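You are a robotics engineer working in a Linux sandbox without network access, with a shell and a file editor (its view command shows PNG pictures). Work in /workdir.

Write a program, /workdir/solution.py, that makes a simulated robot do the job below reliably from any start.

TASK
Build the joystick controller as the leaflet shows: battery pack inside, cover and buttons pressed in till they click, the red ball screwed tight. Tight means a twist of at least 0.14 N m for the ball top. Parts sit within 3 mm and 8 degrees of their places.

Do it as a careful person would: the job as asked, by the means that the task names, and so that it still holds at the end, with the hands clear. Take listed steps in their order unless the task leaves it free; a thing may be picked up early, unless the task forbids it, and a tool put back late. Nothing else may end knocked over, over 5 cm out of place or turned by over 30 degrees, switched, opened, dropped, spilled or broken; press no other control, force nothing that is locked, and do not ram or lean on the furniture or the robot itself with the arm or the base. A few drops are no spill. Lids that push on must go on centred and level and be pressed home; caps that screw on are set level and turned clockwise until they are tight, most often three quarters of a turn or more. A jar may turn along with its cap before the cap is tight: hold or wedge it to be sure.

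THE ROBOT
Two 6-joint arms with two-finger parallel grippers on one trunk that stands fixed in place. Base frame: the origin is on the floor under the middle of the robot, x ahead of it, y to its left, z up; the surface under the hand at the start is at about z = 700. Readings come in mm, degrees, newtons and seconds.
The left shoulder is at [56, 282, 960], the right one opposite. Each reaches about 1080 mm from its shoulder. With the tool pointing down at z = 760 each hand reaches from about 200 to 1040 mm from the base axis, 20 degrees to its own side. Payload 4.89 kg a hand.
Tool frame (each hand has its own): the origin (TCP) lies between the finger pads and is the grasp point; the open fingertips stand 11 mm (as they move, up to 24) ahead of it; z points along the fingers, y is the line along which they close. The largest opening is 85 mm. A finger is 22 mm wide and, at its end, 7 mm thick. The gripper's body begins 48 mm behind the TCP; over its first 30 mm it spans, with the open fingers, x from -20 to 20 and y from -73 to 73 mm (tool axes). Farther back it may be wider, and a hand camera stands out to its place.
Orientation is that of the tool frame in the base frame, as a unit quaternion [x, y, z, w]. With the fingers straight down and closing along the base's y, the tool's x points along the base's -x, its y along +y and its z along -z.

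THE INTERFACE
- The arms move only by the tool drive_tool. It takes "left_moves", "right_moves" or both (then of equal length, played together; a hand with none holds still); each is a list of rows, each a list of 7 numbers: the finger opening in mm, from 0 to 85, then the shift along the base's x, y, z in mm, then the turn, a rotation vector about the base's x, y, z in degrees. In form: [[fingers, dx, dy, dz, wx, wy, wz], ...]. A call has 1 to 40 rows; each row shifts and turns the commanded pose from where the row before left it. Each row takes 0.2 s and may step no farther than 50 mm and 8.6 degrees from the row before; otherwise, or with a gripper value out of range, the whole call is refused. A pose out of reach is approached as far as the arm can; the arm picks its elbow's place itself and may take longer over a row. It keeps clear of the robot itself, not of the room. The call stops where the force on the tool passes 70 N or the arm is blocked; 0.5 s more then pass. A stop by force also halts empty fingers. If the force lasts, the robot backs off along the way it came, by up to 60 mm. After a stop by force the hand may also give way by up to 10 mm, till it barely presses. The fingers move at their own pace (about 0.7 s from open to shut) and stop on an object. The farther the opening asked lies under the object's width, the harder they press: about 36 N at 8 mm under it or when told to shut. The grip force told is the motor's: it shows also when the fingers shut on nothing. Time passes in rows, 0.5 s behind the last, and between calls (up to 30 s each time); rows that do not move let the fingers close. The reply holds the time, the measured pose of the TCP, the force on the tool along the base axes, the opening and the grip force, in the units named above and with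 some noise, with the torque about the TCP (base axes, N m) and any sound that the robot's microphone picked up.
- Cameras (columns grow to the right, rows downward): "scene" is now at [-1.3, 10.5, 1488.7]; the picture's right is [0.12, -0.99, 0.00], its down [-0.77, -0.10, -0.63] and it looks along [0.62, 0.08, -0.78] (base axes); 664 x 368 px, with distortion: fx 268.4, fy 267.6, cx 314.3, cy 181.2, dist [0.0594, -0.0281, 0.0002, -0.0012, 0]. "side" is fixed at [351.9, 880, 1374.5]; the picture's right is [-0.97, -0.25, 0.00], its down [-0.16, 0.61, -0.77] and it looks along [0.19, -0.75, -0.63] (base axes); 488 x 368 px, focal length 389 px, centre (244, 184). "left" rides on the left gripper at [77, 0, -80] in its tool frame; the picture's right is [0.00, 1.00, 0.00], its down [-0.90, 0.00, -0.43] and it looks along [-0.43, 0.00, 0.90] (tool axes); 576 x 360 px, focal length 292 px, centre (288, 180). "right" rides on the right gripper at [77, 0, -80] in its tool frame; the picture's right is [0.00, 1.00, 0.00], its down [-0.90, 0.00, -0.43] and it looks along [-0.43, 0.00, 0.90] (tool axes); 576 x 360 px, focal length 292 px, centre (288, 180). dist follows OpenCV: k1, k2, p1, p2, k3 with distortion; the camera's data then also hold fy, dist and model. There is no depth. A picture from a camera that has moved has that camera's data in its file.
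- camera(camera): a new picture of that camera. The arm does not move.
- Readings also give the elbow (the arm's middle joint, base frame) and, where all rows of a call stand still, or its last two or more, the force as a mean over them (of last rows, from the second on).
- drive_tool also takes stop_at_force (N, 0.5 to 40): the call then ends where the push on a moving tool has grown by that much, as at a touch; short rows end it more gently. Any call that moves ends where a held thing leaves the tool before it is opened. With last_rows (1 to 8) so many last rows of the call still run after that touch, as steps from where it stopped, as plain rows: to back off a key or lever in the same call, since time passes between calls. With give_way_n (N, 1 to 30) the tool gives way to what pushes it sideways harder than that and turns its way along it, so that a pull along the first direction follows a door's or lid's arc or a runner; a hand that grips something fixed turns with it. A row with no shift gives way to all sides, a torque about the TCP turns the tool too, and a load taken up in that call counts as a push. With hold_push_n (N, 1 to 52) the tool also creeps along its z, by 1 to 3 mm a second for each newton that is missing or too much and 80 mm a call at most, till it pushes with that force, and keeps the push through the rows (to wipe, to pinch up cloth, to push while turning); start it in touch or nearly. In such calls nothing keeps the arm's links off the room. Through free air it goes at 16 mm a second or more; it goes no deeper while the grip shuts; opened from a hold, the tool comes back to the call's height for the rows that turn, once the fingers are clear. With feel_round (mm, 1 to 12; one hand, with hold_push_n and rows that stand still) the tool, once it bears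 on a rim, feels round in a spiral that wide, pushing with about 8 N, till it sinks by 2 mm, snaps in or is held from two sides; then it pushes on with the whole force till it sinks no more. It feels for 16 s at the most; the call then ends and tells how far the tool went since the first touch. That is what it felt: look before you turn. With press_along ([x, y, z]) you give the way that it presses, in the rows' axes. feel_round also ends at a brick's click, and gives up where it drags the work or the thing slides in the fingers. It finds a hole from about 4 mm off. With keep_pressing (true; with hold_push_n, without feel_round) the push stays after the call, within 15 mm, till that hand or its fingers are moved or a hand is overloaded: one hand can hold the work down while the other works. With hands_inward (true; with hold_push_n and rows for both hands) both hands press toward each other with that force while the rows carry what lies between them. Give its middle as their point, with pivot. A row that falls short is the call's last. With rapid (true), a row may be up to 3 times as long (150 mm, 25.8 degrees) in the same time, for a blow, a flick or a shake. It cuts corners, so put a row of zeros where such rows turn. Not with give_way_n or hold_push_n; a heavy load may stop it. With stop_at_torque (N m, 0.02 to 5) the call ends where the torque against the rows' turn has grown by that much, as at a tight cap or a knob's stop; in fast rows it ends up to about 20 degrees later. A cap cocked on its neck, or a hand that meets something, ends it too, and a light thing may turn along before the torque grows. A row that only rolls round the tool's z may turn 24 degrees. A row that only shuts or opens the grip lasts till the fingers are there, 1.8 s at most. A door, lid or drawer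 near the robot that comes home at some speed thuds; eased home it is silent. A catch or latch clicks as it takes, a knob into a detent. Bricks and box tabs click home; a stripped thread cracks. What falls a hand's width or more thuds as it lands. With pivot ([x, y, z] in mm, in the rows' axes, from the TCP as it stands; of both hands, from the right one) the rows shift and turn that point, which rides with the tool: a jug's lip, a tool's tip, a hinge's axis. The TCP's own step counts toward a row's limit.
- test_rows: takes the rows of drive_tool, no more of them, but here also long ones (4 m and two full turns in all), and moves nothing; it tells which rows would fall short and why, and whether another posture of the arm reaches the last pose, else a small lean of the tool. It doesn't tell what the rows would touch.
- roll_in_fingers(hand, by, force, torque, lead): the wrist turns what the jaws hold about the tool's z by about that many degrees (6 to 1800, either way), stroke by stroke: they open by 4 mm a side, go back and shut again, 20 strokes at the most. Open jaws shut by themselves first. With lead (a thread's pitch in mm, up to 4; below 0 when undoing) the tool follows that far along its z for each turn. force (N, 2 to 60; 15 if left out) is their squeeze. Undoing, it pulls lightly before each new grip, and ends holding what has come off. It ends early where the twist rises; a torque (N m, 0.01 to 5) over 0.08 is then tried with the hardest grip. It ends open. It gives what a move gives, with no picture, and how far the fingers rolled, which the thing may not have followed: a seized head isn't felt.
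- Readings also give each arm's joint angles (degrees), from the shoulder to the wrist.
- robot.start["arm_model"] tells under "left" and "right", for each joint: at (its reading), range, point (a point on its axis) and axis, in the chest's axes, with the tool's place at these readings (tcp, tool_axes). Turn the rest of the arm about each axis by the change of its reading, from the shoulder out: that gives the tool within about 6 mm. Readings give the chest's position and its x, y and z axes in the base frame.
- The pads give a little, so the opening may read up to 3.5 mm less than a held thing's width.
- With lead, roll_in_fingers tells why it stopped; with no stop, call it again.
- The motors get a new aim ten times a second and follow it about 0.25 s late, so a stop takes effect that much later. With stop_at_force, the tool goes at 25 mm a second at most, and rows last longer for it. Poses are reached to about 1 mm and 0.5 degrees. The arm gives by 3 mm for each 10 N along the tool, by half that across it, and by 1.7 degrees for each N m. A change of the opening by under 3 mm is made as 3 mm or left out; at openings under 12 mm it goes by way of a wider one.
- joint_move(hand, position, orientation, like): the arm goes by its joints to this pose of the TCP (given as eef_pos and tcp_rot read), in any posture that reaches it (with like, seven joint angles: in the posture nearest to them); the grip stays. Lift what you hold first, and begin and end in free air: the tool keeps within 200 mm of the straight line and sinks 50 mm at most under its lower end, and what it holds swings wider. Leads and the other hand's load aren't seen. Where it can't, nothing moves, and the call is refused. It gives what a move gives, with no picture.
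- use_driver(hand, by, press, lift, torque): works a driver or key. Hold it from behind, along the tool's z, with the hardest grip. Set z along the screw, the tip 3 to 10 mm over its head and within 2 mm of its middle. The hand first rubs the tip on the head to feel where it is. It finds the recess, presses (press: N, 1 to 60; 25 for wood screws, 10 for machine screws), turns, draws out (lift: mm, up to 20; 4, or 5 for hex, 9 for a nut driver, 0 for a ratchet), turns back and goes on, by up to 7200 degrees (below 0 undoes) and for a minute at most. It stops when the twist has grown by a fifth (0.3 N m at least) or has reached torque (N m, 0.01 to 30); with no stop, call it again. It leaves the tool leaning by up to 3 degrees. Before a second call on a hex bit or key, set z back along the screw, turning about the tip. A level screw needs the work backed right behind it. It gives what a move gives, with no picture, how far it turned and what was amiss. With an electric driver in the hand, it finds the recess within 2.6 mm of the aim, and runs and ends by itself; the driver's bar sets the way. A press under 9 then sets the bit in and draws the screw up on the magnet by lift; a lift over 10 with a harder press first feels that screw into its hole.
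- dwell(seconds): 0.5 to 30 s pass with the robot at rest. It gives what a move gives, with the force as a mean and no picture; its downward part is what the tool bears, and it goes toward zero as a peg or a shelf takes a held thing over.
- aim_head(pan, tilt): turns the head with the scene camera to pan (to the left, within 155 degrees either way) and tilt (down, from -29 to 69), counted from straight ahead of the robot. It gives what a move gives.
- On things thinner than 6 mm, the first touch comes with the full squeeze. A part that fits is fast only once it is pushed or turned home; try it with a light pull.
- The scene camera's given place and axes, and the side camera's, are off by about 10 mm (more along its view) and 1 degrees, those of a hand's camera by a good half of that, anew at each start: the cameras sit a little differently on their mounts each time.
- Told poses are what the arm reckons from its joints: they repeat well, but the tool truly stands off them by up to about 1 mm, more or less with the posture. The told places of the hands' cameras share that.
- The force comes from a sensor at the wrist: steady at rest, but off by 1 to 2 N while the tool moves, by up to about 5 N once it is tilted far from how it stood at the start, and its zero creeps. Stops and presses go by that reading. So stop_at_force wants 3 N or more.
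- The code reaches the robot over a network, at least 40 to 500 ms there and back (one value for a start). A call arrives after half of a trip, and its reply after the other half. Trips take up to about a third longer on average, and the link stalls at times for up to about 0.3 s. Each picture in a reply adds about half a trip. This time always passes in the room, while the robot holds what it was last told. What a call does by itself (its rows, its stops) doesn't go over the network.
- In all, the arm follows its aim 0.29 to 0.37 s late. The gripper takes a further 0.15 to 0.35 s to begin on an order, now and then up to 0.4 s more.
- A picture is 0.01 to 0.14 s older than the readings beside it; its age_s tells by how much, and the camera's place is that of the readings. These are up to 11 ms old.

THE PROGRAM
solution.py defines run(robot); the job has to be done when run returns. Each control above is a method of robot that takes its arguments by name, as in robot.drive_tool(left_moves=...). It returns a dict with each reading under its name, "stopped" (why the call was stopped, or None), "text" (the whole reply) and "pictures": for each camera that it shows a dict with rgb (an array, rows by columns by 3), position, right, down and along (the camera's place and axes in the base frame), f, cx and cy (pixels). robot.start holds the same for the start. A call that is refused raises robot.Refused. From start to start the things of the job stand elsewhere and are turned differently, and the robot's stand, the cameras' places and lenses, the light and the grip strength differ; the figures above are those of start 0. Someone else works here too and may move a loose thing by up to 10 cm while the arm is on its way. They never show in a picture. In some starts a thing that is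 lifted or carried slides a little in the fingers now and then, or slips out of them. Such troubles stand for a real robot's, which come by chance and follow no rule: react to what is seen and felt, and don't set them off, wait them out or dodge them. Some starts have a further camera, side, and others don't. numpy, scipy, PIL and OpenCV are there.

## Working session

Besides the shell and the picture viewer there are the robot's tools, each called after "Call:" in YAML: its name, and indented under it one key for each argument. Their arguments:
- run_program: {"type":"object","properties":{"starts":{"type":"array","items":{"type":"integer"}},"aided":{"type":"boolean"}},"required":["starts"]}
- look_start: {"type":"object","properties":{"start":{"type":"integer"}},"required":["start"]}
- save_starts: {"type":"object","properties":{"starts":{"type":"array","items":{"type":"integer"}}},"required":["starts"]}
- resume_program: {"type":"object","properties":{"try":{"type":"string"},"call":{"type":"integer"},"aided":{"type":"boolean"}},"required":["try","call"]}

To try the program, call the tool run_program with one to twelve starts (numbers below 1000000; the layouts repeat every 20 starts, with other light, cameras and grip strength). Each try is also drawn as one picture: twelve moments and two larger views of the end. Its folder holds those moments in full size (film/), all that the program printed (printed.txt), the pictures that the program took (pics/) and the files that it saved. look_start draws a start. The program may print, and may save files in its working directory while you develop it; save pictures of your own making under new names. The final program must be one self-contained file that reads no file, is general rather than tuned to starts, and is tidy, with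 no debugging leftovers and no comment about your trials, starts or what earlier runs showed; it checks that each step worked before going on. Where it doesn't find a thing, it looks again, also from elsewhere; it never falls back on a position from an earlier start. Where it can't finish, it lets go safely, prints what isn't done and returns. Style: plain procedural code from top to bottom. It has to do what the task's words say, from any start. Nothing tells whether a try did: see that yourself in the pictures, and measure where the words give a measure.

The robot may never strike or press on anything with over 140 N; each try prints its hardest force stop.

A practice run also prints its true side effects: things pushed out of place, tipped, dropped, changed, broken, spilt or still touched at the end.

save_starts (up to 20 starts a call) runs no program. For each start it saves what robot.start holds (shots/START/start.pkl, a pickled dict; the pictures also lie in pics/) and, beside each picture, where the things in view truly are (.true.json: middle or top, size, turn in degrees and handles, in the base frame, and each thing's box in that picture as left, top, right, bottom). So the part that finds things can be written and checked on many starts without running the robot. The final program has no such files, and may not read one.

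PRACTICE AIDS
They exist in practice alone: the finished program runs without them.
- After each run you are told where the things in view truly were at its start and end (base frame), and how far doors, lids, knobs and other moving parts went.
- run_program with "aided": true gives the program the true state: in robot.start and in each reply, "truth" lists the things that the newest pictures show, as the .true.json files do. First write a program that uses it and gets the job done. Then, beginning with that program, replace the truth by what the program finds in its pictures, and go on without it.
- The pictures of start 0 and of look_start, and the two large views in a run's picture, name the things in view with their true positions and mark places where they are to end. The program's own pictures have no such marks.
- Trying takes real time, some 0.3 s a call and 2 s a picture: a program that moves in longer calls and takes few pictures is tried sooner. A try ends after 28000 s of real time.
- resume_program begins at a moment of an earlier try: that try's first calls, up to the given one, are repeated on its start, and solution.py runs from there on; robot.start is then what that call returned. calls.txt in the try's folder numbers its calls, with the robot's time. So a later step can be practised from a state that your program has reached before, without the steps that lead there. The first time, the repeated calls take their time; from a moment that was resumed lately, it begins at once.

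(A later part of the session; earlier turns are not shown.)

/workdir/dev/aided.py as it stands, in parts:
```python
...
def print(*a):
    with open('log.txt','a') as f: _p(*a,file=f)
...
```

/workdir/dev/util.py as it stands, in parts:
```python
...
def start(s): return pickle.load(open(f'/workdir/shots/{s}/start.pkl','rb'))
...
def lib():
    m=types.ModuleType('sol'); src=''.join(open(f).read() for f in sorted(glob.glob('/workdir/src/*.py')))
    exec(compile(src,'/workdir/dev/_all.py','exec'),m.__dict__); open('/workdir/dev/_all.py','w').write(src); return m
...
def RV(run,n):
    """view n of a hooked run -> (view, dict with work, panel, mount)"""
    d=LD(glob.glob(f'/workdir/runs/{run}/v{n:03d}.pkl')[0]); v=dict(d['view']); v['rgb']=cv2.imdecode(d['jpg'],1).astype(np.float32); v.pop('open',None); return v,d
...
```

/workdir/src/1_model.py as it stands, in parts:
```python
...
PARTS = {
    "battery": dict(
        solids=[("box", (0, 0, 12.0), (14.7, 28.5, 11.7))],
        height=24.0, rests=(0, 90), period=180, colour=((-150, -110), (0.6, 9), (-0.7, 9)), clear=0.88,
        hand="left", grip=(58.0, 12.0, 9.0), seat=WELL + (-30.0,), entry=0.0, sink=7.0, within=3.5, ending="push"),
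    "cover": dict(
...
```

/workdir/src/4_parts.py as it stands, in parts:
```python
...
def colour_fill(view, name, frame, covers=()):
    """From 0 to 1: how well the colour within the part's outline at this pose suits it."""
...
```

```bash
cd /workdir && cat dev/hook.py dev/plan1.py dev/trouble.py dev/build.sh dev/util.py dev/sumlog.py dev/sec.sh dev/t32.py
```

```text
# ---- dev instrumentation
import time as _time, pickle as _pickle, traceback as _tb
np.set_printoptions(suppress=True, precision=2, linewidth=200)
_S = {'n': 0, 'depth': 0}
def _log(*a):
    with open('log.txt', 'a') as f: print(' ' * _S['depth'], *a, file=f)
def _fmt(x):
    if isinstance(x, np.ndarray) and x.shape == (4, 4): return 'P%s z%s y%.1f' % (x[:3, 3].round(1), x[:3, 2].round(2), heading(x[:3, 1]) - 90)
    if isinstance(x, np.ndarray) and x.shape == (3, 3): return 'R%s' % lean_and_yaw(x).round(0)
    if isinstance(x, np.ndarray): return str(x) if x.size < 5 else 'arr'
    if isinstance(x, dict): return '' if 'robot' in x else 'view%s' % x.get('n', '') if 'rgb' in x else 'dict'
    if isinstance(x, (tuple, list)): return '(' + ', '.join(_fmt(i) for i in x[:4]) + ')'
    if isinstance(x, (float, np.floating)): return '%.2f' % x
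    return str(x)
def _wrap(name, quiet=False):
    f = globals()[name]
    def g(*a, **k):
        if not quiet: _log('>', name, *[_fmt(x) for x in a if not isinstance(x, list)]); _S['depth'] += 1
        try: r = f(*a, **k)
        finally: _S['depth'] -= not quiet
        _log('<', name, *([_fmt(x) for x in a if isinstance(x, str)] if quiet else []), '=', _fmt(r)); return r
    globals()[name] = g
for _n in 'calibrate find_part take put_down turn_over lead_in press_home sits screw_down tighten fit_in refind_case scan_for_case'.split(): _wrap(_n)
for _n in 'survey choose_grip refit track_case'.split(): _wrap(_n, True)
_check_grip = check_grip
def check_grip(arm, view):
    b = arm['load']['pose']; _check_grip(arm, view); _log('< check_grip', arm['load']['name'], _fmt(b), 'CHANGED ' + _fmt(arm['load']['pose']) if np.abs(b - arm['load']['pose']).max() > 0 else '')
_still_held = still_held
def still_held(arm):
    if not holding(arm): _log('> lose', _fmt(load_pose(arm)))
    return _still_held(arm)
_fit_case = fit_case
def fit_case(*a, **k):
    r = _fit_case(*a, **k); _log('  case', _fmt(r[0]), 'share %.2f' % r[2]); return r
_command = command
def command(arm, control, **k):
    r = _command(arm, control, **k); h = arm['hand']
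    extra = [l for l in r['text'].split('\n') if not l.startswith(('t:', 'left_', 'right_', 'chest', 'head pan', 'left joints', 'right joints')) and 'changed by as much' not in l]
    rows = k.get(h + '_moves')
    if control != 'dwell': _log('.', control[:5], h[0], rows and (rows[0][0], np.sum(rows, 0)[1:].round(1)), {a: b for a, b in k.items() if 'moves' not in a} or '', 'at', r[h + '_eef_pos'], 'F', r[h + '_wrist_force'], 'w', r[h + '_width'], 't', r['t'], *extra)
    return r
_NAMES = {'battery': 'battery pack', 'cover': 'battery cover', 'sleeve': 'sleeve', 'washer': 'washer', 'ball': 'ball top'}
def _truth(arm):
    name = next((n for n in PARTS if n not in arm['work']['done'] and n not in _S.get('skip', ())), None)
    return name and [(t['centre'], t['yaw'], t['tilt']) for t in _S.get('truth') or [] if _NAMES.get(name, name + ' arcade') in t['name']] or ''
_picture = picture
def picture(arm):
    v = _picture(arm); _S['n'] += 1; v['n'] = _S['n']
    w = arm['work']
    _pickle.dump(dict(jpg=cv2.imencode('.png', np.clip(v['rgb'], 0, 255).round().astype(np.uint8))[1], view={a: b for a, b in v.items() if a != 'rgb'}, work=w, panel=arm['panel'], mount=arm['mount'], load=arm['load']), open('v%03d.pkl' % _S['n'], 'wb'))
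    _log('picture', _S['n'], _truth(arm)); return v
_run = run
def run(robot):
    t = _time.process_time()
    class R:
        def __getattr__(self, n): return getattr(robot0, n)
        def camera(self, **k):
            r = robot0.camera(**k); _S['truth'] = r.get('truth'); return r
    robot0, robot = robot, R()
    try: _run(robot)
    except Exception: _log(_tb.format_exc()); print(_tb.format_exc()[-700:])
    print('cpu %.0f s, pictures %d' % (_time.process_time() - t, _S['n']))

ONLY = ['white', 'pink', 'red', 'yellow', 'green', 'blue', 'orange', 'teal']
PLAN = dict(white=(0.3, 0, 0), pink=(0.0, 0, 0), red=(0.75, 0, 0), yellow=(0.2, 55, 90), green=(0.5, 0, 0), blue=(0.45, 0, 0), orange=(0.85, 0, 0), teal=(0.1, 45, 90))


# ---- dev: induced drops.  PLAN[name] = (fraction of the way, lean before release, yaw)
import random as _random
_move = move
def move(arm, goal=None, opening=None, **k):
    load = arm['load']
    if load and goal is not None and load['name'] in PLAN and np.linalg.norm((goal - arm['aim'])[:2, 3]) > 100:
        f, lean, yaw = PLAN.pop(load['name'])
        _log('INDUCED drop %.2f lean %d' % (f, lean))
        was, start = arm['opening'], arm['aim']
        def at(f): return pose(start[:3, 3] + f * (goal - start)[:3, 3], start[:3, :3])
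        if lean:
            g = raised(at(f), 8); g[:3, :3] = turn([-SIDE[arm['hand']] * lean, 0, 0]) @ turn([0, 0, yaw]) @ g[:3, :3]
            _move(arm, g, step=25.0); _move(arm, opening=load['width'] + 10, hold=2); _move(arm, raised(at(f), 8), opening=was, hold=1)
        else:
            d = (goal - start)[:3, 3]; n = max(int(np.linalg.norm(d) / 25), 3); m = int(round(f * n))
            rows = [[was, *map(float, d / n), 0, 0, 0]] * max(m - 2, 0) + [[load['width'] + 8, *map(float, d / n * (f > 0)), 0, 0, 0]] * 3
            command(arm, 'drive_tool', **{arm['hand'] + '_moves': rows}); arm['aim'] = tool_pose(arm)
            _move(arm, opening=was, hold=2)
        return False
    return _move(arm, goal, opening, **k)
_fit_in2 = fit_in
def fit_in(arm, name):
    if name in ONLY:
        try: _fit_in2(arm, name)
        except GiveUp as e:
            _log('GIVEUP', e); print('GIVEUP', e); _S.setdefault('skip', set()).add(name)
            if holding(arm): leave_safely(arm)
    else: _S.setdefault('skip', set()).add(name)
#!/bin/bash
cd /workdir; cat src/*.py "$@" > solution.py; python3 -m py_compile solution.py && python3 -m pyflakes solution.py 2>/dev/null; wc -l solution.py
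import pickle, json, glob, numpy as np, cv2
def start(s): return pickle.load(open(f'/workdir/shots/{s}/start.pkl','rb'))
def truth(s):
    T={}
    for f in glob.glob(f'/workdir/shots/{s}/pics/*.true.json'):
        for t in json.load(open(f))['things']: T[t['name']]=t
    return T
def loadpic(path):
    p=json.load(open(path[:-4]+'.json'))
    for k in ('position','right','down','along','dist'):
        if k in p: p[k]=np.array(p[k],float)
    p['rgb']=cv2.imread(path)[...,::-1].copy()
    return p
def project(p,X):
    X=np.asarray(X,float)-p['position']
    z=X@p['along']; x=X@p['right']/z; y=X@p['down']/z
    if 'dist' in p:
        k1,k2,p1,p2,k3=p['dist']; r2=x*x+y*y; g=1+k1*r2+k2*r2*r2+k3*r2**3
        x,y=x*g+2*p1*x*y+p2*(r2+2*x*x), y*g+p1*(r2+2*y*y)+2*p2*x*y
    return np.stack([p['cx']+p['f']*x,p['cy']+p.get('fy',p['f'])*y],-1)
def back(p,uv,z):
    uv=np.asarray(uv,float)
    d=p['along']+((uv[...,0:1]-p['cx'])/p['f'])*p['right']+((uv[...,1:2]-p['cy'])/p['f'])*p['down']
    return p['position']+d*((z-p['position'][2])/d[...,2:3])
def P(run,n): return pickle.load(open(glob.glob(f'/workdir/runs/{run}*/{n}.pkl')[0],'rb'))
def up(im,f=2): return cv2.resize(np.ascontiguousarray(im),None,fx=f,fy=f,interpolation=cv2.INTER_CUBIC)
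def sheet(ims,n,path):
    ims=list(ims)
    H=max(i.shape[0] for i in ims); W=max(i.shape[1] for i in ims)
    ims=[cv2.copyMakeBorder(np.ascontiguousarray(i),0,H-i.shape[0],0,W-i.shape[1],0) for i in ims]
    while len(ims)%n: ims.append(ims[0]*0)
    cv2.imwrite('/workdir/pics/'+path,np.vstack([np.hstack(ims[i:i+n]) for i in range(0,len(ims),n)])[...,::-1])
def rectify(p,cx,cy,z,hx,hy,s):
    xs=cx+hx-(np.arange(int(2*hx*s))+0.5)/s; ys=cy+hy-(np.arange(int(2*hy*s))+0.5)/s
    Y,X=np.meshgrid(ys,xs)
    q=(project(p,np.stack([X,Y,X*0+z],-1))-0.5).astype(np.float32)
    return cv2.remap(p['rgb'],q[...,0],q[...,1],cv2.INTER_CUBIC)
import types, os, time
from scipy.spatial.transform import Rotation as Rot
np.set_printoptions(suppress=True,precision=2,linewidth=170)
def lib():
    m=types.ModuleType('sol'); src=''.join(open(f).read() for f in sorted(glob.glob('/workdir/src/*.py')))
    exec(compile(src,'/workdir/dev/_all.py','exec'),m.__dict__); open('/workdir/dev/_all.py','w').write(src); return m
AIDED=sorted(glob.glob('/workdir/runs/009_*')+glob.glob('/workdir/runs/010_*'),key=lambda d:int(d.split('start')[1]))
def LD(f): return pickle.load(open(f,'rb'))
def V(m,d,mount=None):
    if mount is None: mount=m.pose(m.CAMERA_AT,m.CAMERA_AXES)
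    return m.make_view(d['pic'],m.pose(d['pos'],Rot.from_quat(d['rot']).as_matrix()),d['w'],mount)
def TR(d): return {t['name']:t for t in d['truth'] or []}
MOUNTS=pickle.load(open('/workdir/dev/mounts.pkl','rb')) if os.path.exists('/workdir/dev/mounts.pkl') else {}
NAMES={'battery':'battery pack','cover':'battery cover','white':'small white arcade button','pink':'small pink arcade button','sleeve':'lever sleeve','washer':'dust washer','ball':'ball top'}
NAMES.update({k:k+' arcade button' for k in 'red yellow green blue orange teal'.split()})
def HAND(n): return 'right' if 'button' in NAMES[n] else 'left'
def SN(run): return int(run.split('start')[1])
def PV(m,run,n,k,i=-1):
    fs=sorted(glob.glob(f"{run}/*_{NAMES[n].replace(' ','_')}_{k}.pkl"))
    if not fs: return None,None
    d=LD(fs[i]); v=V(m,d,MOUNTS[SN(run),HAND(n)][0]); v['table']=MOUNTS[SN(run),HAND(n)][2]; return v,TR(d)
def draw(m,v,solids,frame,f=6,pad=14,col=(0,255,255),im=None,crop=True):
    if im is None: im=up(np.clip(v['rgb'],0,255).astype(np.uint8),f)
    pts,_=m.part_lines(v,solids,frame); q=m.project(v,m.apply(frame,pts))*f
    for a in q: cv2.circle(im,(int(a[0]),int(a[1])),1,col,-1)
    if not crop or not len(q): return im
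    lo=np.maximum(q.min(0)-pad*f,0).astype(int); hi=(q.max(0)+pad*f).astype(int)
    return im[lo[1]:hi[1],lo[0]:hi[0]]
def RV(run,n):
    """view n of a hooked run -> (view, dict with work, panel, mount)"""
    d=LD(glob.glob(f'/workdir/runs/{run}/v{n:03d}.pkl')[0]); v=dict(d['view']); v['rgb']=cv2.imdecode(d['jpg'],1).astype(np.float32); v.pop('open',None); return v,d
def ARM(d,hand): return dict(work=d['work'],panel=d['panel'],mount=d['mount'],hand=hand,table=d['view']['table'])
import sys,re,glob
for pat in sys.argv[1:]:
  for d in sorted(glob.glob('runs/'+pat)):
    lines=open(d+'/log.txt').read().split('\n')
    out=[];cur=None
    for l in lines:
        s=l.strip()
        m=re.match(r'> fit_in +(\w+)',s)
        if m: cur=[m.group(1),[]]; out.append(cur); continue
        if cur is None: 
            if not out: out.append(['pre',[]])
            cur=out[0]
        ev=cur[1]
        if s.startswith('picture'): ev.append('p')
        elif s.startswith('> calibrate'): ev.append('CAL')
        elif s.startswith('< take') : ev.append('T' if 'True' in s else 'Tfail')
        elif s.startswith('< check_grip') and 'CHANGED' in s: ev.append('SLID')
        elif s.startswith('INDUCED'): ev.append('['+s[8:]+']')
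        elif s.startswith('< find_part') and float(re.search(r'z\[([^\]]*)\]',s).group(1).split()[2])<0.9: ev.append('lying'+re.search(r'z\[([^\]]*)\]',s).group(1).split()[2])
        elif s.startswith('< screw_down') and 'False' in s: ev.append('Dfail')
        elif s.startswith('< lead_in'): ev.append('L' if 'True' in s else 'Lfail')
        elif s.startswith('< press_home'): ev.append('H' if 'True' in s else 'Hfail')
        elif s.startswith('< tighten'): ev.append('S' if 'True' in s else 'Sfail')
        elif s.startswith('< sits'): ev.append('s='+s.split('=')[-1].strip())
        elif re.match(r'> (lose|put_down|turn_over|refind_case|stand_up|lay_out)',s): ev.append(s.split()[1].upper())
        elif s.startswith('< track_case') and 'False' in s: ev.append('trackfail')
        elif s.startswith('.'):
            if 'feel_round' in s: ev.append('f')
            if 'left the tool' in s: ev.append('LEFT')
            if 'thud' in s: ev.append('THUD')
            if 'crack' in s: ev.append('CRACK')
            if 'passed 70' in s or 'blocked' in s: ev.append('FORCE')
            if 'short' in s: ev.append('short')
    def comp(ev):
        r=[];n=0
        for e in ev+['']:
            if e=='p': n+=1
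            else:
                if n: r.append('%dp'%n); n=0
                if e: r.append(e)
        return ' '.join(r)
    nominal=re.compile(r'^(3|4)p T 1p (f )?L (H |S )?1p s=-?\d+\.\d+$')
    print(d, '|', ' | '.join('%s: %s'%(n,comp(ev)) for n,ev in out if not nominal.match(comp(ev)) and n!='pre' and ev))
    print('    sits', ' '.join('%s'%[e[2:-1] for e in ev if e.startswith('s=')][-1:] for n,ev in out[1:]).replace("['",'').replace("']",''), '| feel', [n for n,ev in out if 'f' in ev])
#!/bin/bash
# sec.sh run name [grep pattern] [max lines]
sed -n "/> fit_in  $2/,/< fit_in/p" runs/$1/log.txt | sed -n '/INDUCED/,$p' | grep -E "${3:-picture|survey|refit|choose|take|lose|GIVE}" | sed 's/ \+/ /g; s/\.0,/,/g; s/\.0\]/]/g' | awk '/picture/{if(p)print p; p=$0; next} /survey|refit/{sub(/< (survey|refit) [a-z]+ =/,""); print p $0; p=""; next} {if(p)print p; p=""; print}' | cut -c1-${5:-170} | head -${4:-30}
import sys; sys.path.insert(0,'/workdir/dev')
from util import *
m=lib(); ims=[]
run=sys.argv[1]
for n in sys.argv[2:]:
    v,d=RV(run,int(n)); ims.append(np.clip(v['rgb'],0,255).astype(np.uint8))
sheet(ims,2,'c.png')
```

```bash
cd /workdir && sed -n '/> fit_in  pink/,/< fit_in/p' runs/019_start1/log.txt | sed -n '/INDUCED/,$p' | sed 's/ \+/ /g' | cut -c1-260 | head -60
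```

```text
 INDUCED drop 0.00 lean 0
 . drive r (36.0, array([0., 0., 0., 0., 0., 0.])) at [749.3, -222.8, 813.0] F [0.8, -0.6, -0.6] w 35.9 t 212.1
 . drive r (18.0, array([0., 0., 0., 0., 0., 0.])) at [749.2, -222.8, 813.0] F [0.8, -0.7, -0.6] w 18.1 t 213.8
 > lose P[ 749.4 -223. 775. ] z[-0. 0. 1.] y0.0
 . drive r (34.0, array([0., 0., 0., 0., 0., 0.])) at [749.2, -222.8, 813.0] F [0.7, -0.6, -0.7] w 34.0 t 216.3
 . drive r (34.0, array([-0.1, 0. , 40. , 0. , 0. , 0. ])) at [749.9, -223.2, 852.7] F [0.6, -0.6, -0.5] w 34.0 t 217.6
 < lead_in = False
 > find_part pink
 . drive r (34.0, array([ 0.7, -0.4, 18.1, 0. , 0. , 0. ])) at [749.8, -223.5, 870.4] F [0.4, -0.7, -0.9] w 34.0 t 218.5
 . drive r (85.0, array([24.5, 0.3, 14. , 0.2, -0.1, 0. ])) at [774.5, -222.7, 884.9] F [0.5, -0.5, -0.6] w 85.3 t 220.3
 picture 32 [([756.0, -247.0, 718.0], 171.0, 82)]
 < survey pink = (0.96, P[ 756.6 -231.4 717.4] z[-0. -0.99 0.12] y-90.1)
 < find_part = (P[ 756.6 -231.4 717.4] z[-0. -0.99 0.12] y-90.1, view32)
 > turn_over pink P[ 756.6 -231.4 717.4] z[-0. -0.99 0.12] y-90.1 view32
 < choose_grip pink = (R[ 0. 0. 90.], 42.00)
 > take pink P[ 756.6 -231.4 717.4] z[-0. -0.99 0.12] y-90.1 view32 R[ 0. 0. 90.] 42.00
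 . drive r (42.0, array([-17.8, -29.3, -14. , 0. , 0. , 89.9])) at [756.8, -252.5, 869.9] F [0.7, -0.3, -0.3] w 42.4 t 224.4
 . drive r (42.0, array([ 0. , 0. , -79.6, 0. , 0. , 0. ])) at [756.8, -251.9, 790.8] F [0.6, -0.7, 0.0] w 42.4 t 225.7
 . drive r (42.0, array([ 0., 0., -25., 0., 0., 0.])) {'stop_at_force': 5} at [756.5, -252.1, 765.9] F [0.4, -0.7, 0.4] w 42.4 t 227.6
 picture 33 [([756.0, -247.0, 718.0], 171.0, 82)]
 < refit pink = (P[ 756.8 -231.7 716.2] z[-0.01 -0.99 0.12] y-90.8, 0.78)
 . drive r (42.0, array([ -0.1, -0.3, -32.8, 0. , 0. , 0. ])) {'stop_at_force': 5} at [757.0, -251.8, 753.6] F [0.8, -0.4, 1.1] w 42.4 t 229.8
 . drive r (42.0, array([ 0., 0., 50., 0., 0., 0.])) at [756.8, -252.2, 804.4] F [0.6, -0.9, -0.6] w 42.4 t 230.9
 < take = False
 < turn_over = None
 > find_part pink
 . drive r (42.0, array([-0.2, -0.4, 67.5, 0. , 0. , 0. ])) at [756.3, -252.1, 870.8] F [0.5, -0.3, -1.3] w 42.4 t 232.1
 . drive r (85.0, array([ 24.8, 5.4, 14. , -0.1, -0.2, -90.2])) at [781.3, -247.8, 885.3] F [0.3, -0.5, -0.4] w 85.3 t 235.4
 picture 34 [([756.0, -247.0, 718.0], 171.0, 82)]
 < survey pink = (0.98, P[ 756.8 -231.6 715.1] z[-0. -0.99 0.12] y-90.1)
 < find_part = (P[ 756.8 -231.6 715.1] z[-0. -0.99 0.12] y-90.1, view34)
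 > turn_over pink P[ 756.8 -231.6 715.1] z[-0. -0.99 0.12] y-90.1 view34
 < choose_grip pink = (R[ 0. 0. 90.], 42.00)
 > take pink P[ 756.8 -231.6 715.1] z[-0. -0.99 0.12] y-90.1 view34 R[ 0. 0. 90.] 42.00
 . drive r (42.0, array([-24.8, -5.6, -14. , 0. , 0. , 89.9])) at [756.7, -253.9, 871.2] F [0.7, -0.5, -0.1] w 41.6 t 239.6
 . drive r (42.0, array([ 0. , 0. , -81.9, 0. , 0. , 0. ])) at [756.3, -253.9, 789.0] F [0.2, -0.8, 0.2] w 41.6 t 240.9
 . drive r (42.0, array([ 0., 0., -25., 0., 0., 0.])) {'stop_at_force': 5} at [756.7, -253.7, 763.9] F [0.6, -0.5, 0.1] w 41.6 t 242.8
 picture 35 [([756.0, -247.0, 718.0], 171.0, 82)]
 < refit pink = (P[ 756.8 -231.8 716.2] z[-0.01 -0.99 0.12] y-90.7, 0.77)
 . drive r (42.0, array([ -0.3, -0.1, -30.6, 0. , 0. , 0. ])) {'stop_at_force': 5} at [757.1, -253.4, 753.8] F [0.4, -0.7, 0.7] w 42.1 t 244.9
 . drive r (42.0, array([ 0., 0., 50., 0., 0., 0.])) at [756.5, -253.6, 804.0] F [0.4, -0.2, -0.9] w 41.6 t 246.0
 < take = False
 < turn_over = None
 > find_part pink
 . drive r (42.0, array([-0.6, -0.2, 67.3, 0. , 0. , 0. ])) at [755.8, -253.6, 871.3] F [0.0, -0.8, -0.4] w 41.6 t 247.1
 . drive r (85.0, array([ 25.1, 6.6, 14. , -0.3, 0.1, -89.8])) at [781.5, -246.4, 885.5] F [0.4, -0.9, -0.3] w 85.3 t 250.5
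 picture 36 [([756.0, -247.0, 718.0], 171.0, 82)]
 < survey pink = (0.95, P[ 756.2 -231.6 715.9] z[ 0.01 -0.99 0.12] y-89.4)
 < find_part = (P[ 756.2 -231.6 715.9] z[ 0.01 -0.99 0.12] y-89.4, view36)
 > turn_over pink P[ 756.2 -231.6 715.9] z[ 0.01 -0.99 0.12] y-89.4 view36
 < choose_grip pink = (R[ 0. -0. -89.], 42.00)
 > take pink P[ 756.2 -231.6 715.9] z[ 0.01 -0.99 0.12] y-89.4 view36 R[ 0. -0. -89.] 42.00
 . drive r (42.0, array([-25.2, -5.5, -14. , 0. , 0. , -89.4])) at [756.1, -252.5, 870.9] F [0.7, -0.6, 0.0] w 42.4 t 254.6
 . drive r (42.0, array([ 0. , 0. , -81.1, 0. , 0. , 0. ])) at [755.9, -252.1, 790.0] F [0.7, -0.5, 0.1] w 42.4 t 255.9
 . drive r (42.0, array([ 0., 0., -25., 0., 0., 0.])) {'stop_at_force': 5} at [755.6, -253.0, 764.8] F [0.4, -1.1, -0.1] w 42.4 t 257.8
 picture 37 [([756.0, -247.0, 718.0], 171.0, 82)]
 < refit pink = (P[ 756.8 -231.7 716.2] z[-0.01 -0.99 0.12] y-90.6, 0.73)
 . drive r (42.0, array([ 0.2, -0.1, -31.3, 0. , 0. , 0. ])) {'stop_at_force': 5} at [756.6, -253.0, 753.6] F [0.6, -0.7, 0.9] w 42.4 t 260.0
 . drive r (42.0, array([ 0., 0., 50., 0., 0., 0.])) at [755.8, -252.7, 803.8] F [0.2, -0.9, -0.5] w 42.4 t 261.1
 < take = False
```

```bash
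cd /workdir
dev/sec.sh 019_start12 white '' 60 200; python3 -c "
import sys; sys.path.insert(0,'dev')
from util import *
s=start(0); print([j['range'] for j in s['arm_model']['left']['joints']] if 'joints' in s['arm_model']['left'] else s['arm_model']['left'])"
```

```text
 > lose P[ 649. -222.3 774.5] z[-0.01 0. 1. ] y-0.3
 picture 15 [([640, -355, 718], -144, 82)]  (0.58, P[ 583.7 -222.4 714.3] z[-0.09 0.99 0.12] y-264.7)
 picture 16 [([640, -355, 718], -144, 82)]  (0.77, P[ 632.8 -340.5 718.3] z[ 0.5 -0.86 0.12] y-60.1)
 picture 17 [([640, -355, 718], -144, 82)]  (0.71, P[ 640.4 -356.4 735.5] z[-0. -0. -1.] y0.0)
 picture 18 [([640, -355, 718], -144, 82)]  (0.53, P[ 648.3 -367.6 716. ] z[-0.52 0.85 0.12] y-238.5)
 picture 19 [([640, -355, 718], -144, 82)]  (0.85, P[ 631. -342.7 716.7] z[ 0.6 -0.79 0.12] y-52.8)
 picture 20 [([640, -355, 718], -144, 82)]  (0.63, P[ 629.9 -342.4 720.1] z[ 0.6 -0.79 0.12] y-52.6)
 picture 21 [([640, -355, 718], -144, 82)]  (0.57, P[ 661.6 -214.9 715.3] z[-0.1 0.99 0.12] y-264.0)
 picture 22 [([640, -355, 718], -144, 82)]  (0.60, P[ 728.8 -202.2 715.8] z[-0.08 0.99 0.12] y-265.2)
 picture 23 [([640, -355, 718], -144, 82)]  (0.52, P[ 575.1 -210.2 735.2] z[ 0. 0. -1.] y0.0)
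 picture 24 [([640, -355, 718], -144, 82)]  (0.76, P[ 632.1 -339.9 719.1] z[ 0.5 -0.86 0.12] y-59.9)
 picture 25 [([640, -355, 718], -144, 82)]  (0.72, P[ 733.6 -202.3 716.2] z[-0.1 0.99 0.12] y-264.2)
 picture 26 [([640, -355, 718], -144, 82)]  (0.47, P[ 810. -241.9 718. ] z[-0.97 0.2 0.12] y-191.7)
 < choose_grip white = (R[ 0. -0. -60.], 42.00)
 > take white P[ 632.8 -340.5 718.3] z[ 0.5 -0.86 0.12] y-60.1 view16 R[ 0. -0. -60.] 42.00
 picture 27 [([640, -355, 718], -144, 82)]  (P[ 631. -342.5 716.6] z[ 0.6 -0.79 0.12] y-52.9, 0.68)
 < take = False
 picture 28 [([640, -355, 718], -144, 82)]  (0.67, P[ 630. -342.1 719.9] z[ 0.6 -0.79 0.12] y-53.1)
 picture 29 [([640, -355, 718], -144, 82)]  (0.65, P[ 630. -342.2 718.5] z[ 0.59 -0.8 0.12] y-53.5)
 picture 30 [([640, -355, 718], -144, 82)]  (0.59, P[ 630.5 -342.3 719.1] z[ 0.59 -0.8 0.12] y-53.6)
 picture 31 [([640, -355, 718], -144, 82)]  (0.65, P[ 632.1 -343. 716.3] z[ 0.58 -0.81 0.12] y-54.4)
 picture 32 [([640, -355, 718], -144, 82)]  (0.66, P[ 629.5 -342.4 720.3] z[ 0.6 -0.79 0.12] y-53.2)
 picture 33 [([640, -355, 718], -144, 82)]  (0.58, P[ 814.4 -339.4 715.3] z[ 0.09 -0.99 0.12] y-84.8)
 picture 34 [([640, -355, 718], -144, 82)]  (0.00, None)
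 picture 35 [([640, -355, 718], -144, 82)]  (0.67, P[ 633. -342.7 717.1] z[ 0.57 -0.82 0.12] y-55.2)
 picture 36 [([640, -355, 718], -144, 82)]  (0.68, P[ 630.3 -342. 719.4] z[ 0.59 -0.8 0.12] y-53.8)
 picture 37 [([640, -355, 718], -144, 82)]  (0.66, P[ 641. -355.9 735.6] z[ 0. -0. -1.] y0.0)
 picture 38 [([640, -355, 718], -144, 82)]  (0.65, P[ 629.8 -342.1 720.2] z[ 0.61 -0.79 0.12] y-52.3)
 picture 39 [([640, -355, 718], -144, 82)]  (0.00, None)
 picture 40 [([640, -355, 718], -144, 82)]  (0.49, P[ 804. -337.8 717.6] z[ 0.88 -0.46 0.12] y-27.5)
 picture 41 [([640, -355, 718], -144, 82)]  (0.83, P[ 749.3 -349.5 717.5] z[ 0.1 -0.99 0.12] y-84.4)
 < choose_grip white = (R[ 0. -0. -84.], 42.00)
 > take white P[ 749.3 -349.5 717.5] z[ 0.1 -0.99 0.12] y-84.4 view41 R[ 0. -0. -84.] 42.00
 picture 42 [([640, -355, 718], -144, 82)]  (P[ 749.1 -350.3 711.6] z[ 0.1 -0.99 0.12] y-84.4, 0.42)
 < take = False
 picture 43 [([640, -355, 718], -144, 82)]  (0.00, None)
 picture 44 [([640, -355, 718], -144, 82)]  (0.62, P[ 801.8 -354. 717.2] z[ 0.99 -0.02 0.12] y-1.3)
 picture 45 [([640, -355, 718], -144, 82)]  (0.00, None)
 picture 46 [([640, -355, 718], -144, 82)]  (0.67, P[ 631.5 -343.6 718.8] z[ 0.59 -0.8 0.12] y-53.6)
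 picture 47 [([640, -355, 718], -144, 82)]  (0.00, None)
 picture 48 [([640, -355, 718], -144, 82)]  (0.00, None)
 picture 49 [([640, -355, 718], -144, 82)]  (0.00, None)
 picture 50 [([640, -355, 718], -144, 82)]  (0.74, P[ 631.8 -342.4 717.2] z[ 0.56 -0.82 0.12] y-55.3)
 picture 51 [([640, -355, 718], -144, 82)]  (0.64, P[ 630.1 -342.4 719.4] z[ 0.59 -0.8 0.12] y-53.3)
 < choose_grip white = (R[ 0. -0. -54.], 42.00)
 > take white P[ 631.5 -343.6 718.8] z[ 0.59 -0.8 0.12] y-53.6 view46 R[ 0. -0. -54.] 42.00
 picture 52 [([640, -355, 718], -144, 82)]  (P[ 631.7 -343.5 716.6] z[ 0.6 -0.79 0.12] y-53.1, 0.52)
 < take = False
 picture 53 [([640, -355, 718], -144, 82)]  (0.66, P[ 629.6 -342.4 720.4] z[ 0.61 -0.78 0.12] y-51.8)
 picture 54 [([640, -355, 718], -144, 82)]  (0.91, P[ 780. -232.7 704.6] z[-0. -0. 1.] y0.0)
 picture 55 [([640, -355, 718], -144, 82)]  (0.50, P[ 804.6 -348.2 716.4] z[ 0.99 -0.03 0.12] y-1.8)
 picture 56 [([640, -355, 718], -144, 82)]  (0.68, P[ 632.8 -342.8 715.9] z[ 0.57 -0.82 0.12] y-55.3)
 picture 57 [([640, -355, 718], -144, 82)]  (0.71, P[ 630.2 -342. 719.4] z[ 0.59 -0.8 0.12] y-53.4)
 picture 58 [([640, -355, 718], -144, 82)]  (0.60, P[ 814.3 -339.2 715.2] z[ 0.11 -0.99 0.12] y-83.9)
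 picture 59 [([640, -355, 718], -144, 82)]  (0.00, None)
 picture 60 [([640, -355, 718], -144, 82)]  (0.65, P[ 631.9 -343.6 717.7] z[ 0.58 -0.81 0.12] y-54.5)
 picture 61 [([640, -355, 718], -144, 82)]  (0.60, P[ 630.2 -342.3 719.1] z[ 0.6 -0.79 0.12] y-53.1)
 picture 62 [([640, -355, 718], -144, 82)]  (0.67, P[ 634.8 -348.9 715.8] z[ 0.65 -0.75 0.12] y-49.4)
 picture 63 [([640, -355, 718], -144, 82)]  (0.50, P[ 791.7 -356.4 718.2] z[0.99 0.11 0.12] y6.5)
 picture 64 [([640, -355, 718], -144, 82)]  (0.00, None)
{'at': [1.46, 18.21, 0.0, 90.25, 108.42, 90.01, 1.52], 'range': [[-170.0, 170.0], [-95.0, 112.0], [0.0, 0.0], [2.0, 164.0], [-66.0, 273.0], [-170.0, 170.0], [-175.0, 175.0]], 'point': [[60.0, 420.0, 0.0], [56.5, 282.0, 0.0], [56.5, 282.0, 0.0], [192.6, 409.6, 403.7], [564.3, 400.2, 279.6], [561.1, 273.2, 279.6], [661.0, 270.7, 179.6]], 'axis': [[0.0, 0.0, -1.0], [0.0255, 0.9997, 0.0], [0.0, 0.0, 0.0], [0.0255, 0.9997, 0.0], [-0.0255, -0.9997, 0.0], [0.9997, -0.0255, -0.0005], [0.0005, -0.0001, 1.0]], 'slides': [False, False, False, False, False, False, False], 'tcp': [660.9, 270.7, 37.5], 'tool_axes': [[-1.0, -0.001, 0.0005], [-0.001, 1.0, 0.0001], [-0.0005, 0.0001, -1.0]]}
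```

View /workdir/start0/pics/000_scene.png

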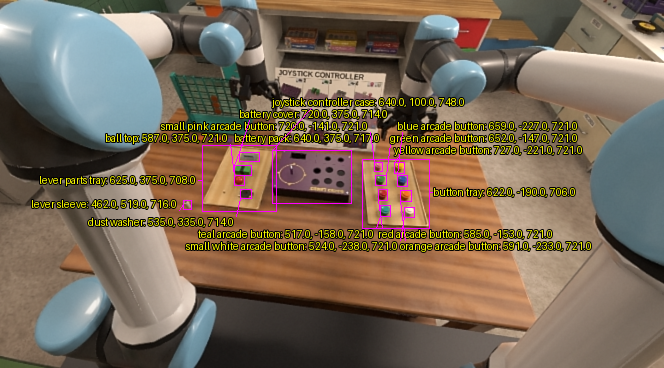

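```bash
cd /workdir && python3 dev/t32.py 019_start12 16 19 27 28 41 54
```

```text
(no output)
```

View /workdir/pics/c.png

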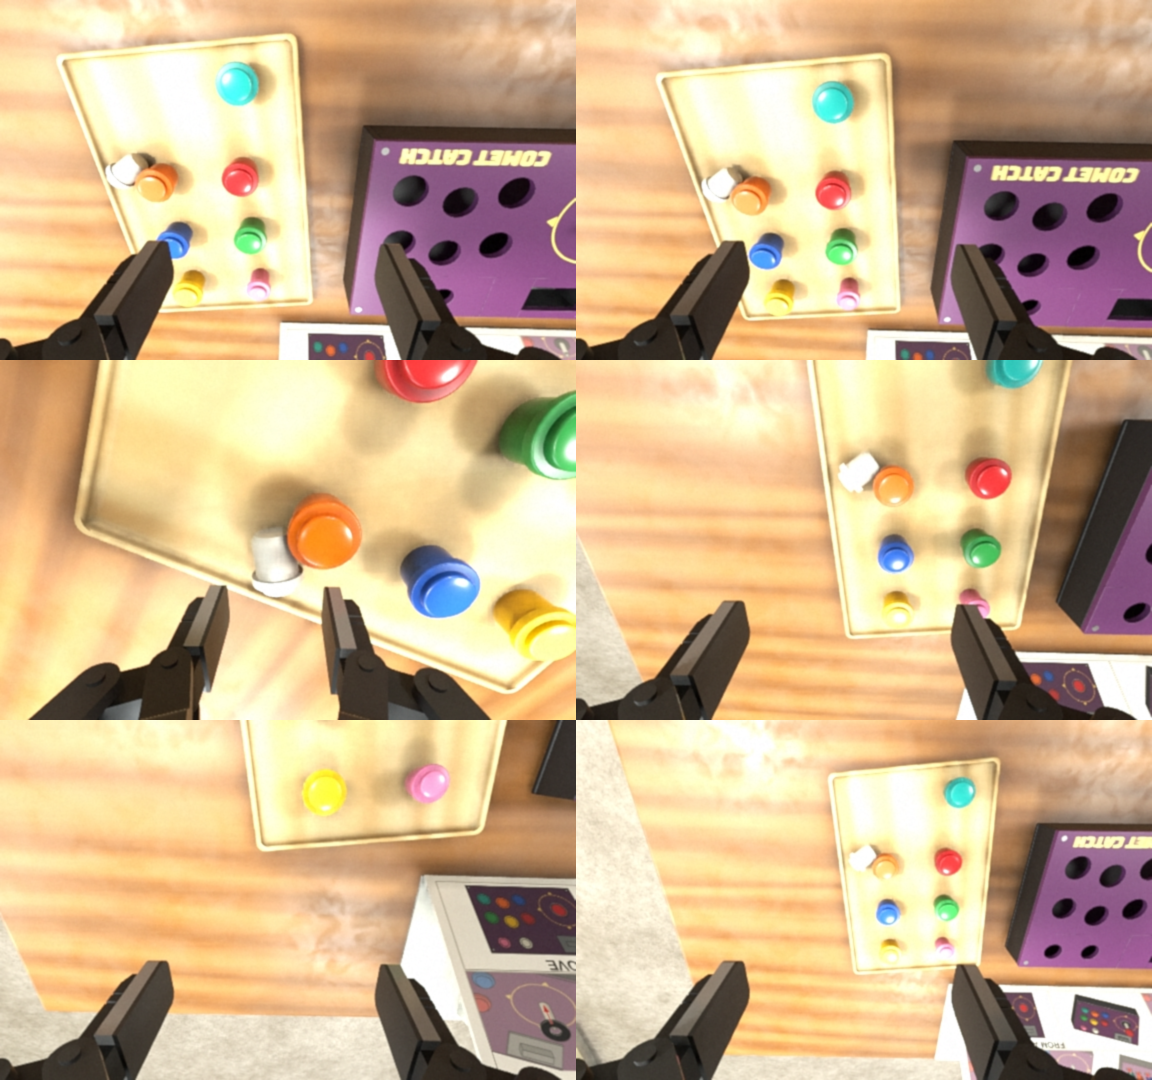

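```bash
cd /workdir && grep -n -A7 'picture 151 ' runs/019_start1/log.txt | sed 's/ \+/ /g' | cut -c1-220; grep -B6 'picture 151 ' runs/019_start1/log.txt | sed 's/ \+/ /g' | cut -c1-220; echo; dev/sec.sh 019_start12 red '' 14 170; dev/sec.sh 019_start12 white '' 200 170 | grep -B4 -A4 'take = True' | head -20
```

```text
1037: picture 151 [([475.0, -4.0, 716.0], 179.0, 82)]
1038- < refit orange = (P[475.4 -19.7 714.1] z[-0. 0.99 0.12] y-269.8, 0.79)
1039- . drive r (49.0, array([ 0.8, 0.1, -41.1, 0. , 0. , 0. ])) {'stop_at_force': 5} at [476.0, 7.1, 733.0] F [-0.2, -0.1, 0.8] w 49.1 t 976.7
1040- . drive r (49.0, array([ 0., 0., 50., 0., 0., 0.])) at [476.3, 7.1, 782.8] F [0.1, -0.3, 0.4] w 49.1 t 977.8
1041- < take = False
1042- < turn_over = None
1043- > find_part orange
1044- . drive r (49.0, array([ 0.3, 0. , 88.1, 0. , 0. , 0. ])) at [476.6, 7.8, 871.0] F [-0.1, -0.1, -0.1] w 49.1 t 978.9
 < find_part = (P[474.5 -19.8 717.9] z[0.01 0.99 0.12] y89.7, view150)
 > turn_over orange P[474.5 -19.8 717.9] z[0.01 0.99 0.12] y89.7 view150
 > take orange P[474.5 -19.8 717.9] z[0.01 0.99 0.12] y89.7 view150 R[-20. 0. -90.] 49.00
 . drive r (49.0, array([-25.7, 6.4, -14. , -20.1, -15.5, -88.5])) at [475.0, 7.8, 872.9] F [0.3, -0.2, 0.7] w 49.1 t 969.5
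 . drive r (49.0, array([ 0. , 0. , -74.8, 0. , 0. , 0. ])) at [475.1, 7.4, 798.4] F [-0.2, 0.0, 1.3] w 49.1 t 970.8
 . drive r (49.0, array([ 0., 0., -25., 0., 0., 0.])) {'stop_at_force': 5} at [475.0, 7.5, 773.4] F [0.2, -0.2, 1.2] w 49.1 t 972.7
 picture 151 [([475.0, -4.0, 716.0], 179.0, 82)]

 > lose P[686.7 -37.4 775.3] z[-0. 0. 1.] y-0.2
 picture 169 [([695, -99, 760], -157, 41)]
 picture 170 [([695, -99, 760], -157, 41)]  (0.57, P[676.7 -91.4 767.4] z[ 0.95 -0.29 0.12] y-16.9)
 picture 171 [([695, -99, 760], -157, 41)]  (0.67, P[690.6 -98.8 790.2] z[-0. -0. -1.] y-0.0)
 picture 172 [([695, -99, 760], -157, 41)]  (0.69, P[690.4 -96.6 785.3] z[ 0. 0. -1.] y-0.0)
 picture 173 [([695, -99, 760], -157, 41)]  (0.69, P[690.8 -98.6 789.4] z[-0. -0. -1.] y-0.0)
 picture 174 [([695, -99, 760], -157, 41)]  (0.59, P[677.2 -95.8 760.7] z[ 0.98 -0.16 0.12] y-9.2)
 picture 175 [([695, -99, 760], -157, 41)]  (0.72, P[690.7 -98.9 790.2] z[-0. -0. -1.] y-0.0)
 picture 176 [([695, -99, 760], -157, 41)]  (0.53, P[697.1 -95.1 752.1] z[ 0. -0. 1.] y0.0)
 picture 177 [([695, -99, 760], -157, 41)]  (0.69, P[690.9 -98.7 791.2] z[-0. -0. -1.] y-0.0)
 picture 178 [([695, -99, 760], -157, 41)]  (0.68, P[677.2 -92.4 765.8] z[ 0.95 -0.29 0.12] y-16.9)
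 picture 179 [([695, -99, 760], -157, 41)]  (0.64, P[690.6 -98.8 790.2] z[-0. -0. -1.] y-0.0)
 picture 180 [([695, -99, 760], -157, 41)]  (0.56, P[ 704.7 -106.6 763.8] z[-0.71 0.7 0.12] y-224.5)
 picture 181 [([695, -99, 760], -157, 41)]  (0.70, P[690.9 -98.1 790.5] z[-0. -0. -1.] y-0.0)
 < choose_grip white = (R[ 0. -0. -30.], 42.00)
 > take white P[ 778.3 -234.3 703.8] z[-0. 0. 1.] y0.0 view95 R[ 0. -0. -30.] 42.00
 picture 96 [([640, -355, 718], -144, 82)]  (P[ 777.2 -233.4 705.5] z[-0. 0. 1.] y-0, 0.72)
 picture 97 [([640, -355, 718], -144, 82)]  (P[ 777.2 -233.3 705.5] z[-0. 0. 1.] y-0, 0.76)
 < take = True
 picture 98 [([640, -355, 718], -144, 82)]
 picture 99 [([640, -355, 718], -144, 82)]
 picture 100 [([640, -355, 718], -144, 82)]
 picture 101 [([640, -355, 718], -144, 82)]  (0.82, P[755.7 -44. 742.7] z[-0. 0. 1.] y0.0)
 < choose_grip white = (R[ 0. -0. -30.], 42.00)
 > take white P[755.7 -44. 742.7] z[-0. 0. 1.] y0.0 view101 R[ 0. -0. -30.] 42.00
 picture 102 [([640, -355, 718], -144, 82)]  (P[756.8 -42.6 734. ] z[ 0.04 -0.06 1. ] y-0.1, 0.65)
 picture 103 [([640, -355, 718], -144, 82)]  (P[757.6 -44. 733. ] z[-0. 0.01 1. ] y-0, 0.79)
 < take = True
 picture 104 [([640, -355, 718], -144, 82)]
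 picture 105 [([640, -355, 718], -144, 82)]
 picture 106 [([640, -355, 718], -144, 82)]
 picture 107 [([640, -355, 718], -144, 82)]  (0.92, P[756.5 -45.5 740.3] z[-0. 0. 1.] y0.0)
 < choose_grip white = (R[ 0. -0. -30.], 42.00)
 > take white P[756.5 -45.5 740.3] z[-0. 0. 1.] y0.0 view107 R[ 0. -0. -30.] 42.00
```

```bash
cd /workdir && cat > dev/t34.py <<'E'
import sys,re; sys.path.insert(0,'/workdir/dev')
from util import *
m=lib()
from collections import defaultdict
res=defaultdict(list)
for run in sorted(glob.glob('runs/017*')+glob.glob('runs/018*')+glob.glob('runs/019*')):
    L=open(run+'/log.txt').read().split('\n'); r=run.split('/')[1]; k=0
    for i,l in enumerate(L):
        if '> take' in l: k=0
        mm=re.match(r'\s*picture (\d+)',l)
        if mm and '< refit' in L[i+1]:
            k+=1
            name=L[i+1].split()[2]; share=float(L[i+1].rstrip(')').split(',')[-1])
            v,d=RV(r,int(mm.group(1))); f=d['work']['parts'].get(name)
            if f is None or share<0.5: continue
            own=m.colour_fill(v,name,f)
            P=m.PARTS[name]; keep=P['colour']; oth={}
            for o,p in m.PARTS.items():
                if o!=name and p['hand']==P['hand']:
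                    P['colour']=p['colour']; oth[o]=m.colour_fill(v,name,f)
            P['colour']=keep
            o=max(oth,key=oth.get)
            res[name,k].append((own,o,oth[o],r,mm.group(1)))
for key in sorted(res):
    a=sorted(res[key]); print(key,len(a),'own',[round(x[0],2) for x in a[:5]],'| other',[(round(x[0],2),x[1],round(x[2],2),x[3][2:],x[4]) for x in sorted(a,key=lambda x:x[0]-x[2])[:2] if x[2]>0])
E
python3 dev/t34.py
```

```text
('ball', 1) 14 own [0.0, 1.0, 1.0, 1.0, 1.0] | other []
('ball', 2) 13 own [1.0, 1.0, 1.0, 1.0, 1.0] | other []
('battery', 1) 13 own [0.0, 1.0, 1.0, 1.0, 1.0] | other []
('battery', 2) 12 own [1.0, 1.0, 1.0, 1.0, 1.0] | other [(1.0, 'washer', 0.96, '8_start2', '14'), (1.0, 'washer', 0.93, '8_start3', '14')]
('blue', 1) 18 own [1.0, 1.0, 1.0, 1.0, 1.0] | other []
('blue', 2) 18 own [0.74, 1.0, 1.0, 1.0, 1.0] | other []
('cover', 1) 12 own [1.0, 1.0, 1.0, 1.0, 1.0] | other [(1.0, 'washer', 1.0, '7_start9', '18'), (1.0, 'washer', 1.0, '8_start0', '21')]
('cover', 2) 12 own [1.0, 1.0, 1.0, 1.0, 1.0] | other [(1.0, 'washer', 1.0, '7_start11', '19'), (1.0, 'washer', 1.0, '7_start4', '19')]
('green', 1) 20 own [1.0, 1.0, 1.0, 1.0, 1.0] | other []
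('green', 2) 20 own [1.0, 1.0, 1.0, 1.0, 1.0] | other []
('orange', 1) 23 own [0.52, 0.63, 0.67, 0.67, 0.78] | other []
('orange', 2) 21 own [0.0, 0.0, 0.44, 0.57, 0.64] | other []
('pink', 1) 24 own [0.56, 0.59, 0.65, 0.67, 0.69] | other [(0.59, 'red', 0.49, '8_start3', '29'), (0.56, 'red', 0.42, '8_start12', '43')]
('pink', 2) 14 own [0.0, 0.33, 0.44, 0.48, 0.5] | other [(0.0, 'red', 0.5, '8_start6', '44'), (0.33, 'red', 0.48, '8_start12', '44')]
('red', 1) 17 own [1.0, 1.0, 1.0, 1.0, 1.0] | other []
('red', 2) 17 own [1.0, 1.0, 1.0, 1.0, 1.0] | other []
('sleeve', 1) 12 own [1.0, 1.0, 1.0, 1.0, 1.0] | other [(1.0, 'cover', 1.0, '7_start11', '65'), (1.0, 'cover', 1.0, '7_start4', '67')]
('sleeve', 2) 12 own [0.0, 0.37, 0.54, 0.61, 0.67] | other [(0.0, 'cover', 1.0, '8_start0', '68'), (0.37, 'cover', 1.0, '8_start13', '65')]
('teal', 1) 18 own [1.0, 1.0, 1.0, 1.0, 1.0] | other []
('teal', 2) 18 own [1.0, 1.0, 1.0, 1.0, 1.0] | other [(1.0, 'green', 0.62, '7_start7', '60'), (1.0, 'green', 0.54, '8_start3', '60')]
('washer', 1) 12 own [0.93, 1.0, 1.0, 1.0, 1.0] | other [(0.93, 'cover', 1.0, '8_start8', '71'), (1.0, 'cover', 1.0, '7_start4', '72')]
('washer', 2) 12 own [0.71, 0.86, 0.88, 1.0, 1.0] | other [(0.71, 'cover', 1.0, '8_start8', '72'), (0.86, 'cover', 1.0, '7_start4', '73')]
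('white', 1) 27 own [0.0, 0.0, 0.0, 0.0, 0.0] | other [(0.0, 'pink', 0.74, '9_start12', '102'), (0.0, 'pink', 0.74, '9_start12', '108')]
('white', 2) 23 own [0.0, 0.0, 0.0, 0.0, 0.0] | other [(0.0, 'pink', 0.74, '9_start12', '109'), (0.0, 'pink', 0.74, '9_start12', '115')]
('yellow', 1) 15 own [1.0, 1.0, 1.0, 1.0, 1.0] | other []
('yellow', 2) 15 own [0.97, 1.0, 1.0, 1.0, 1.0] | other []
```

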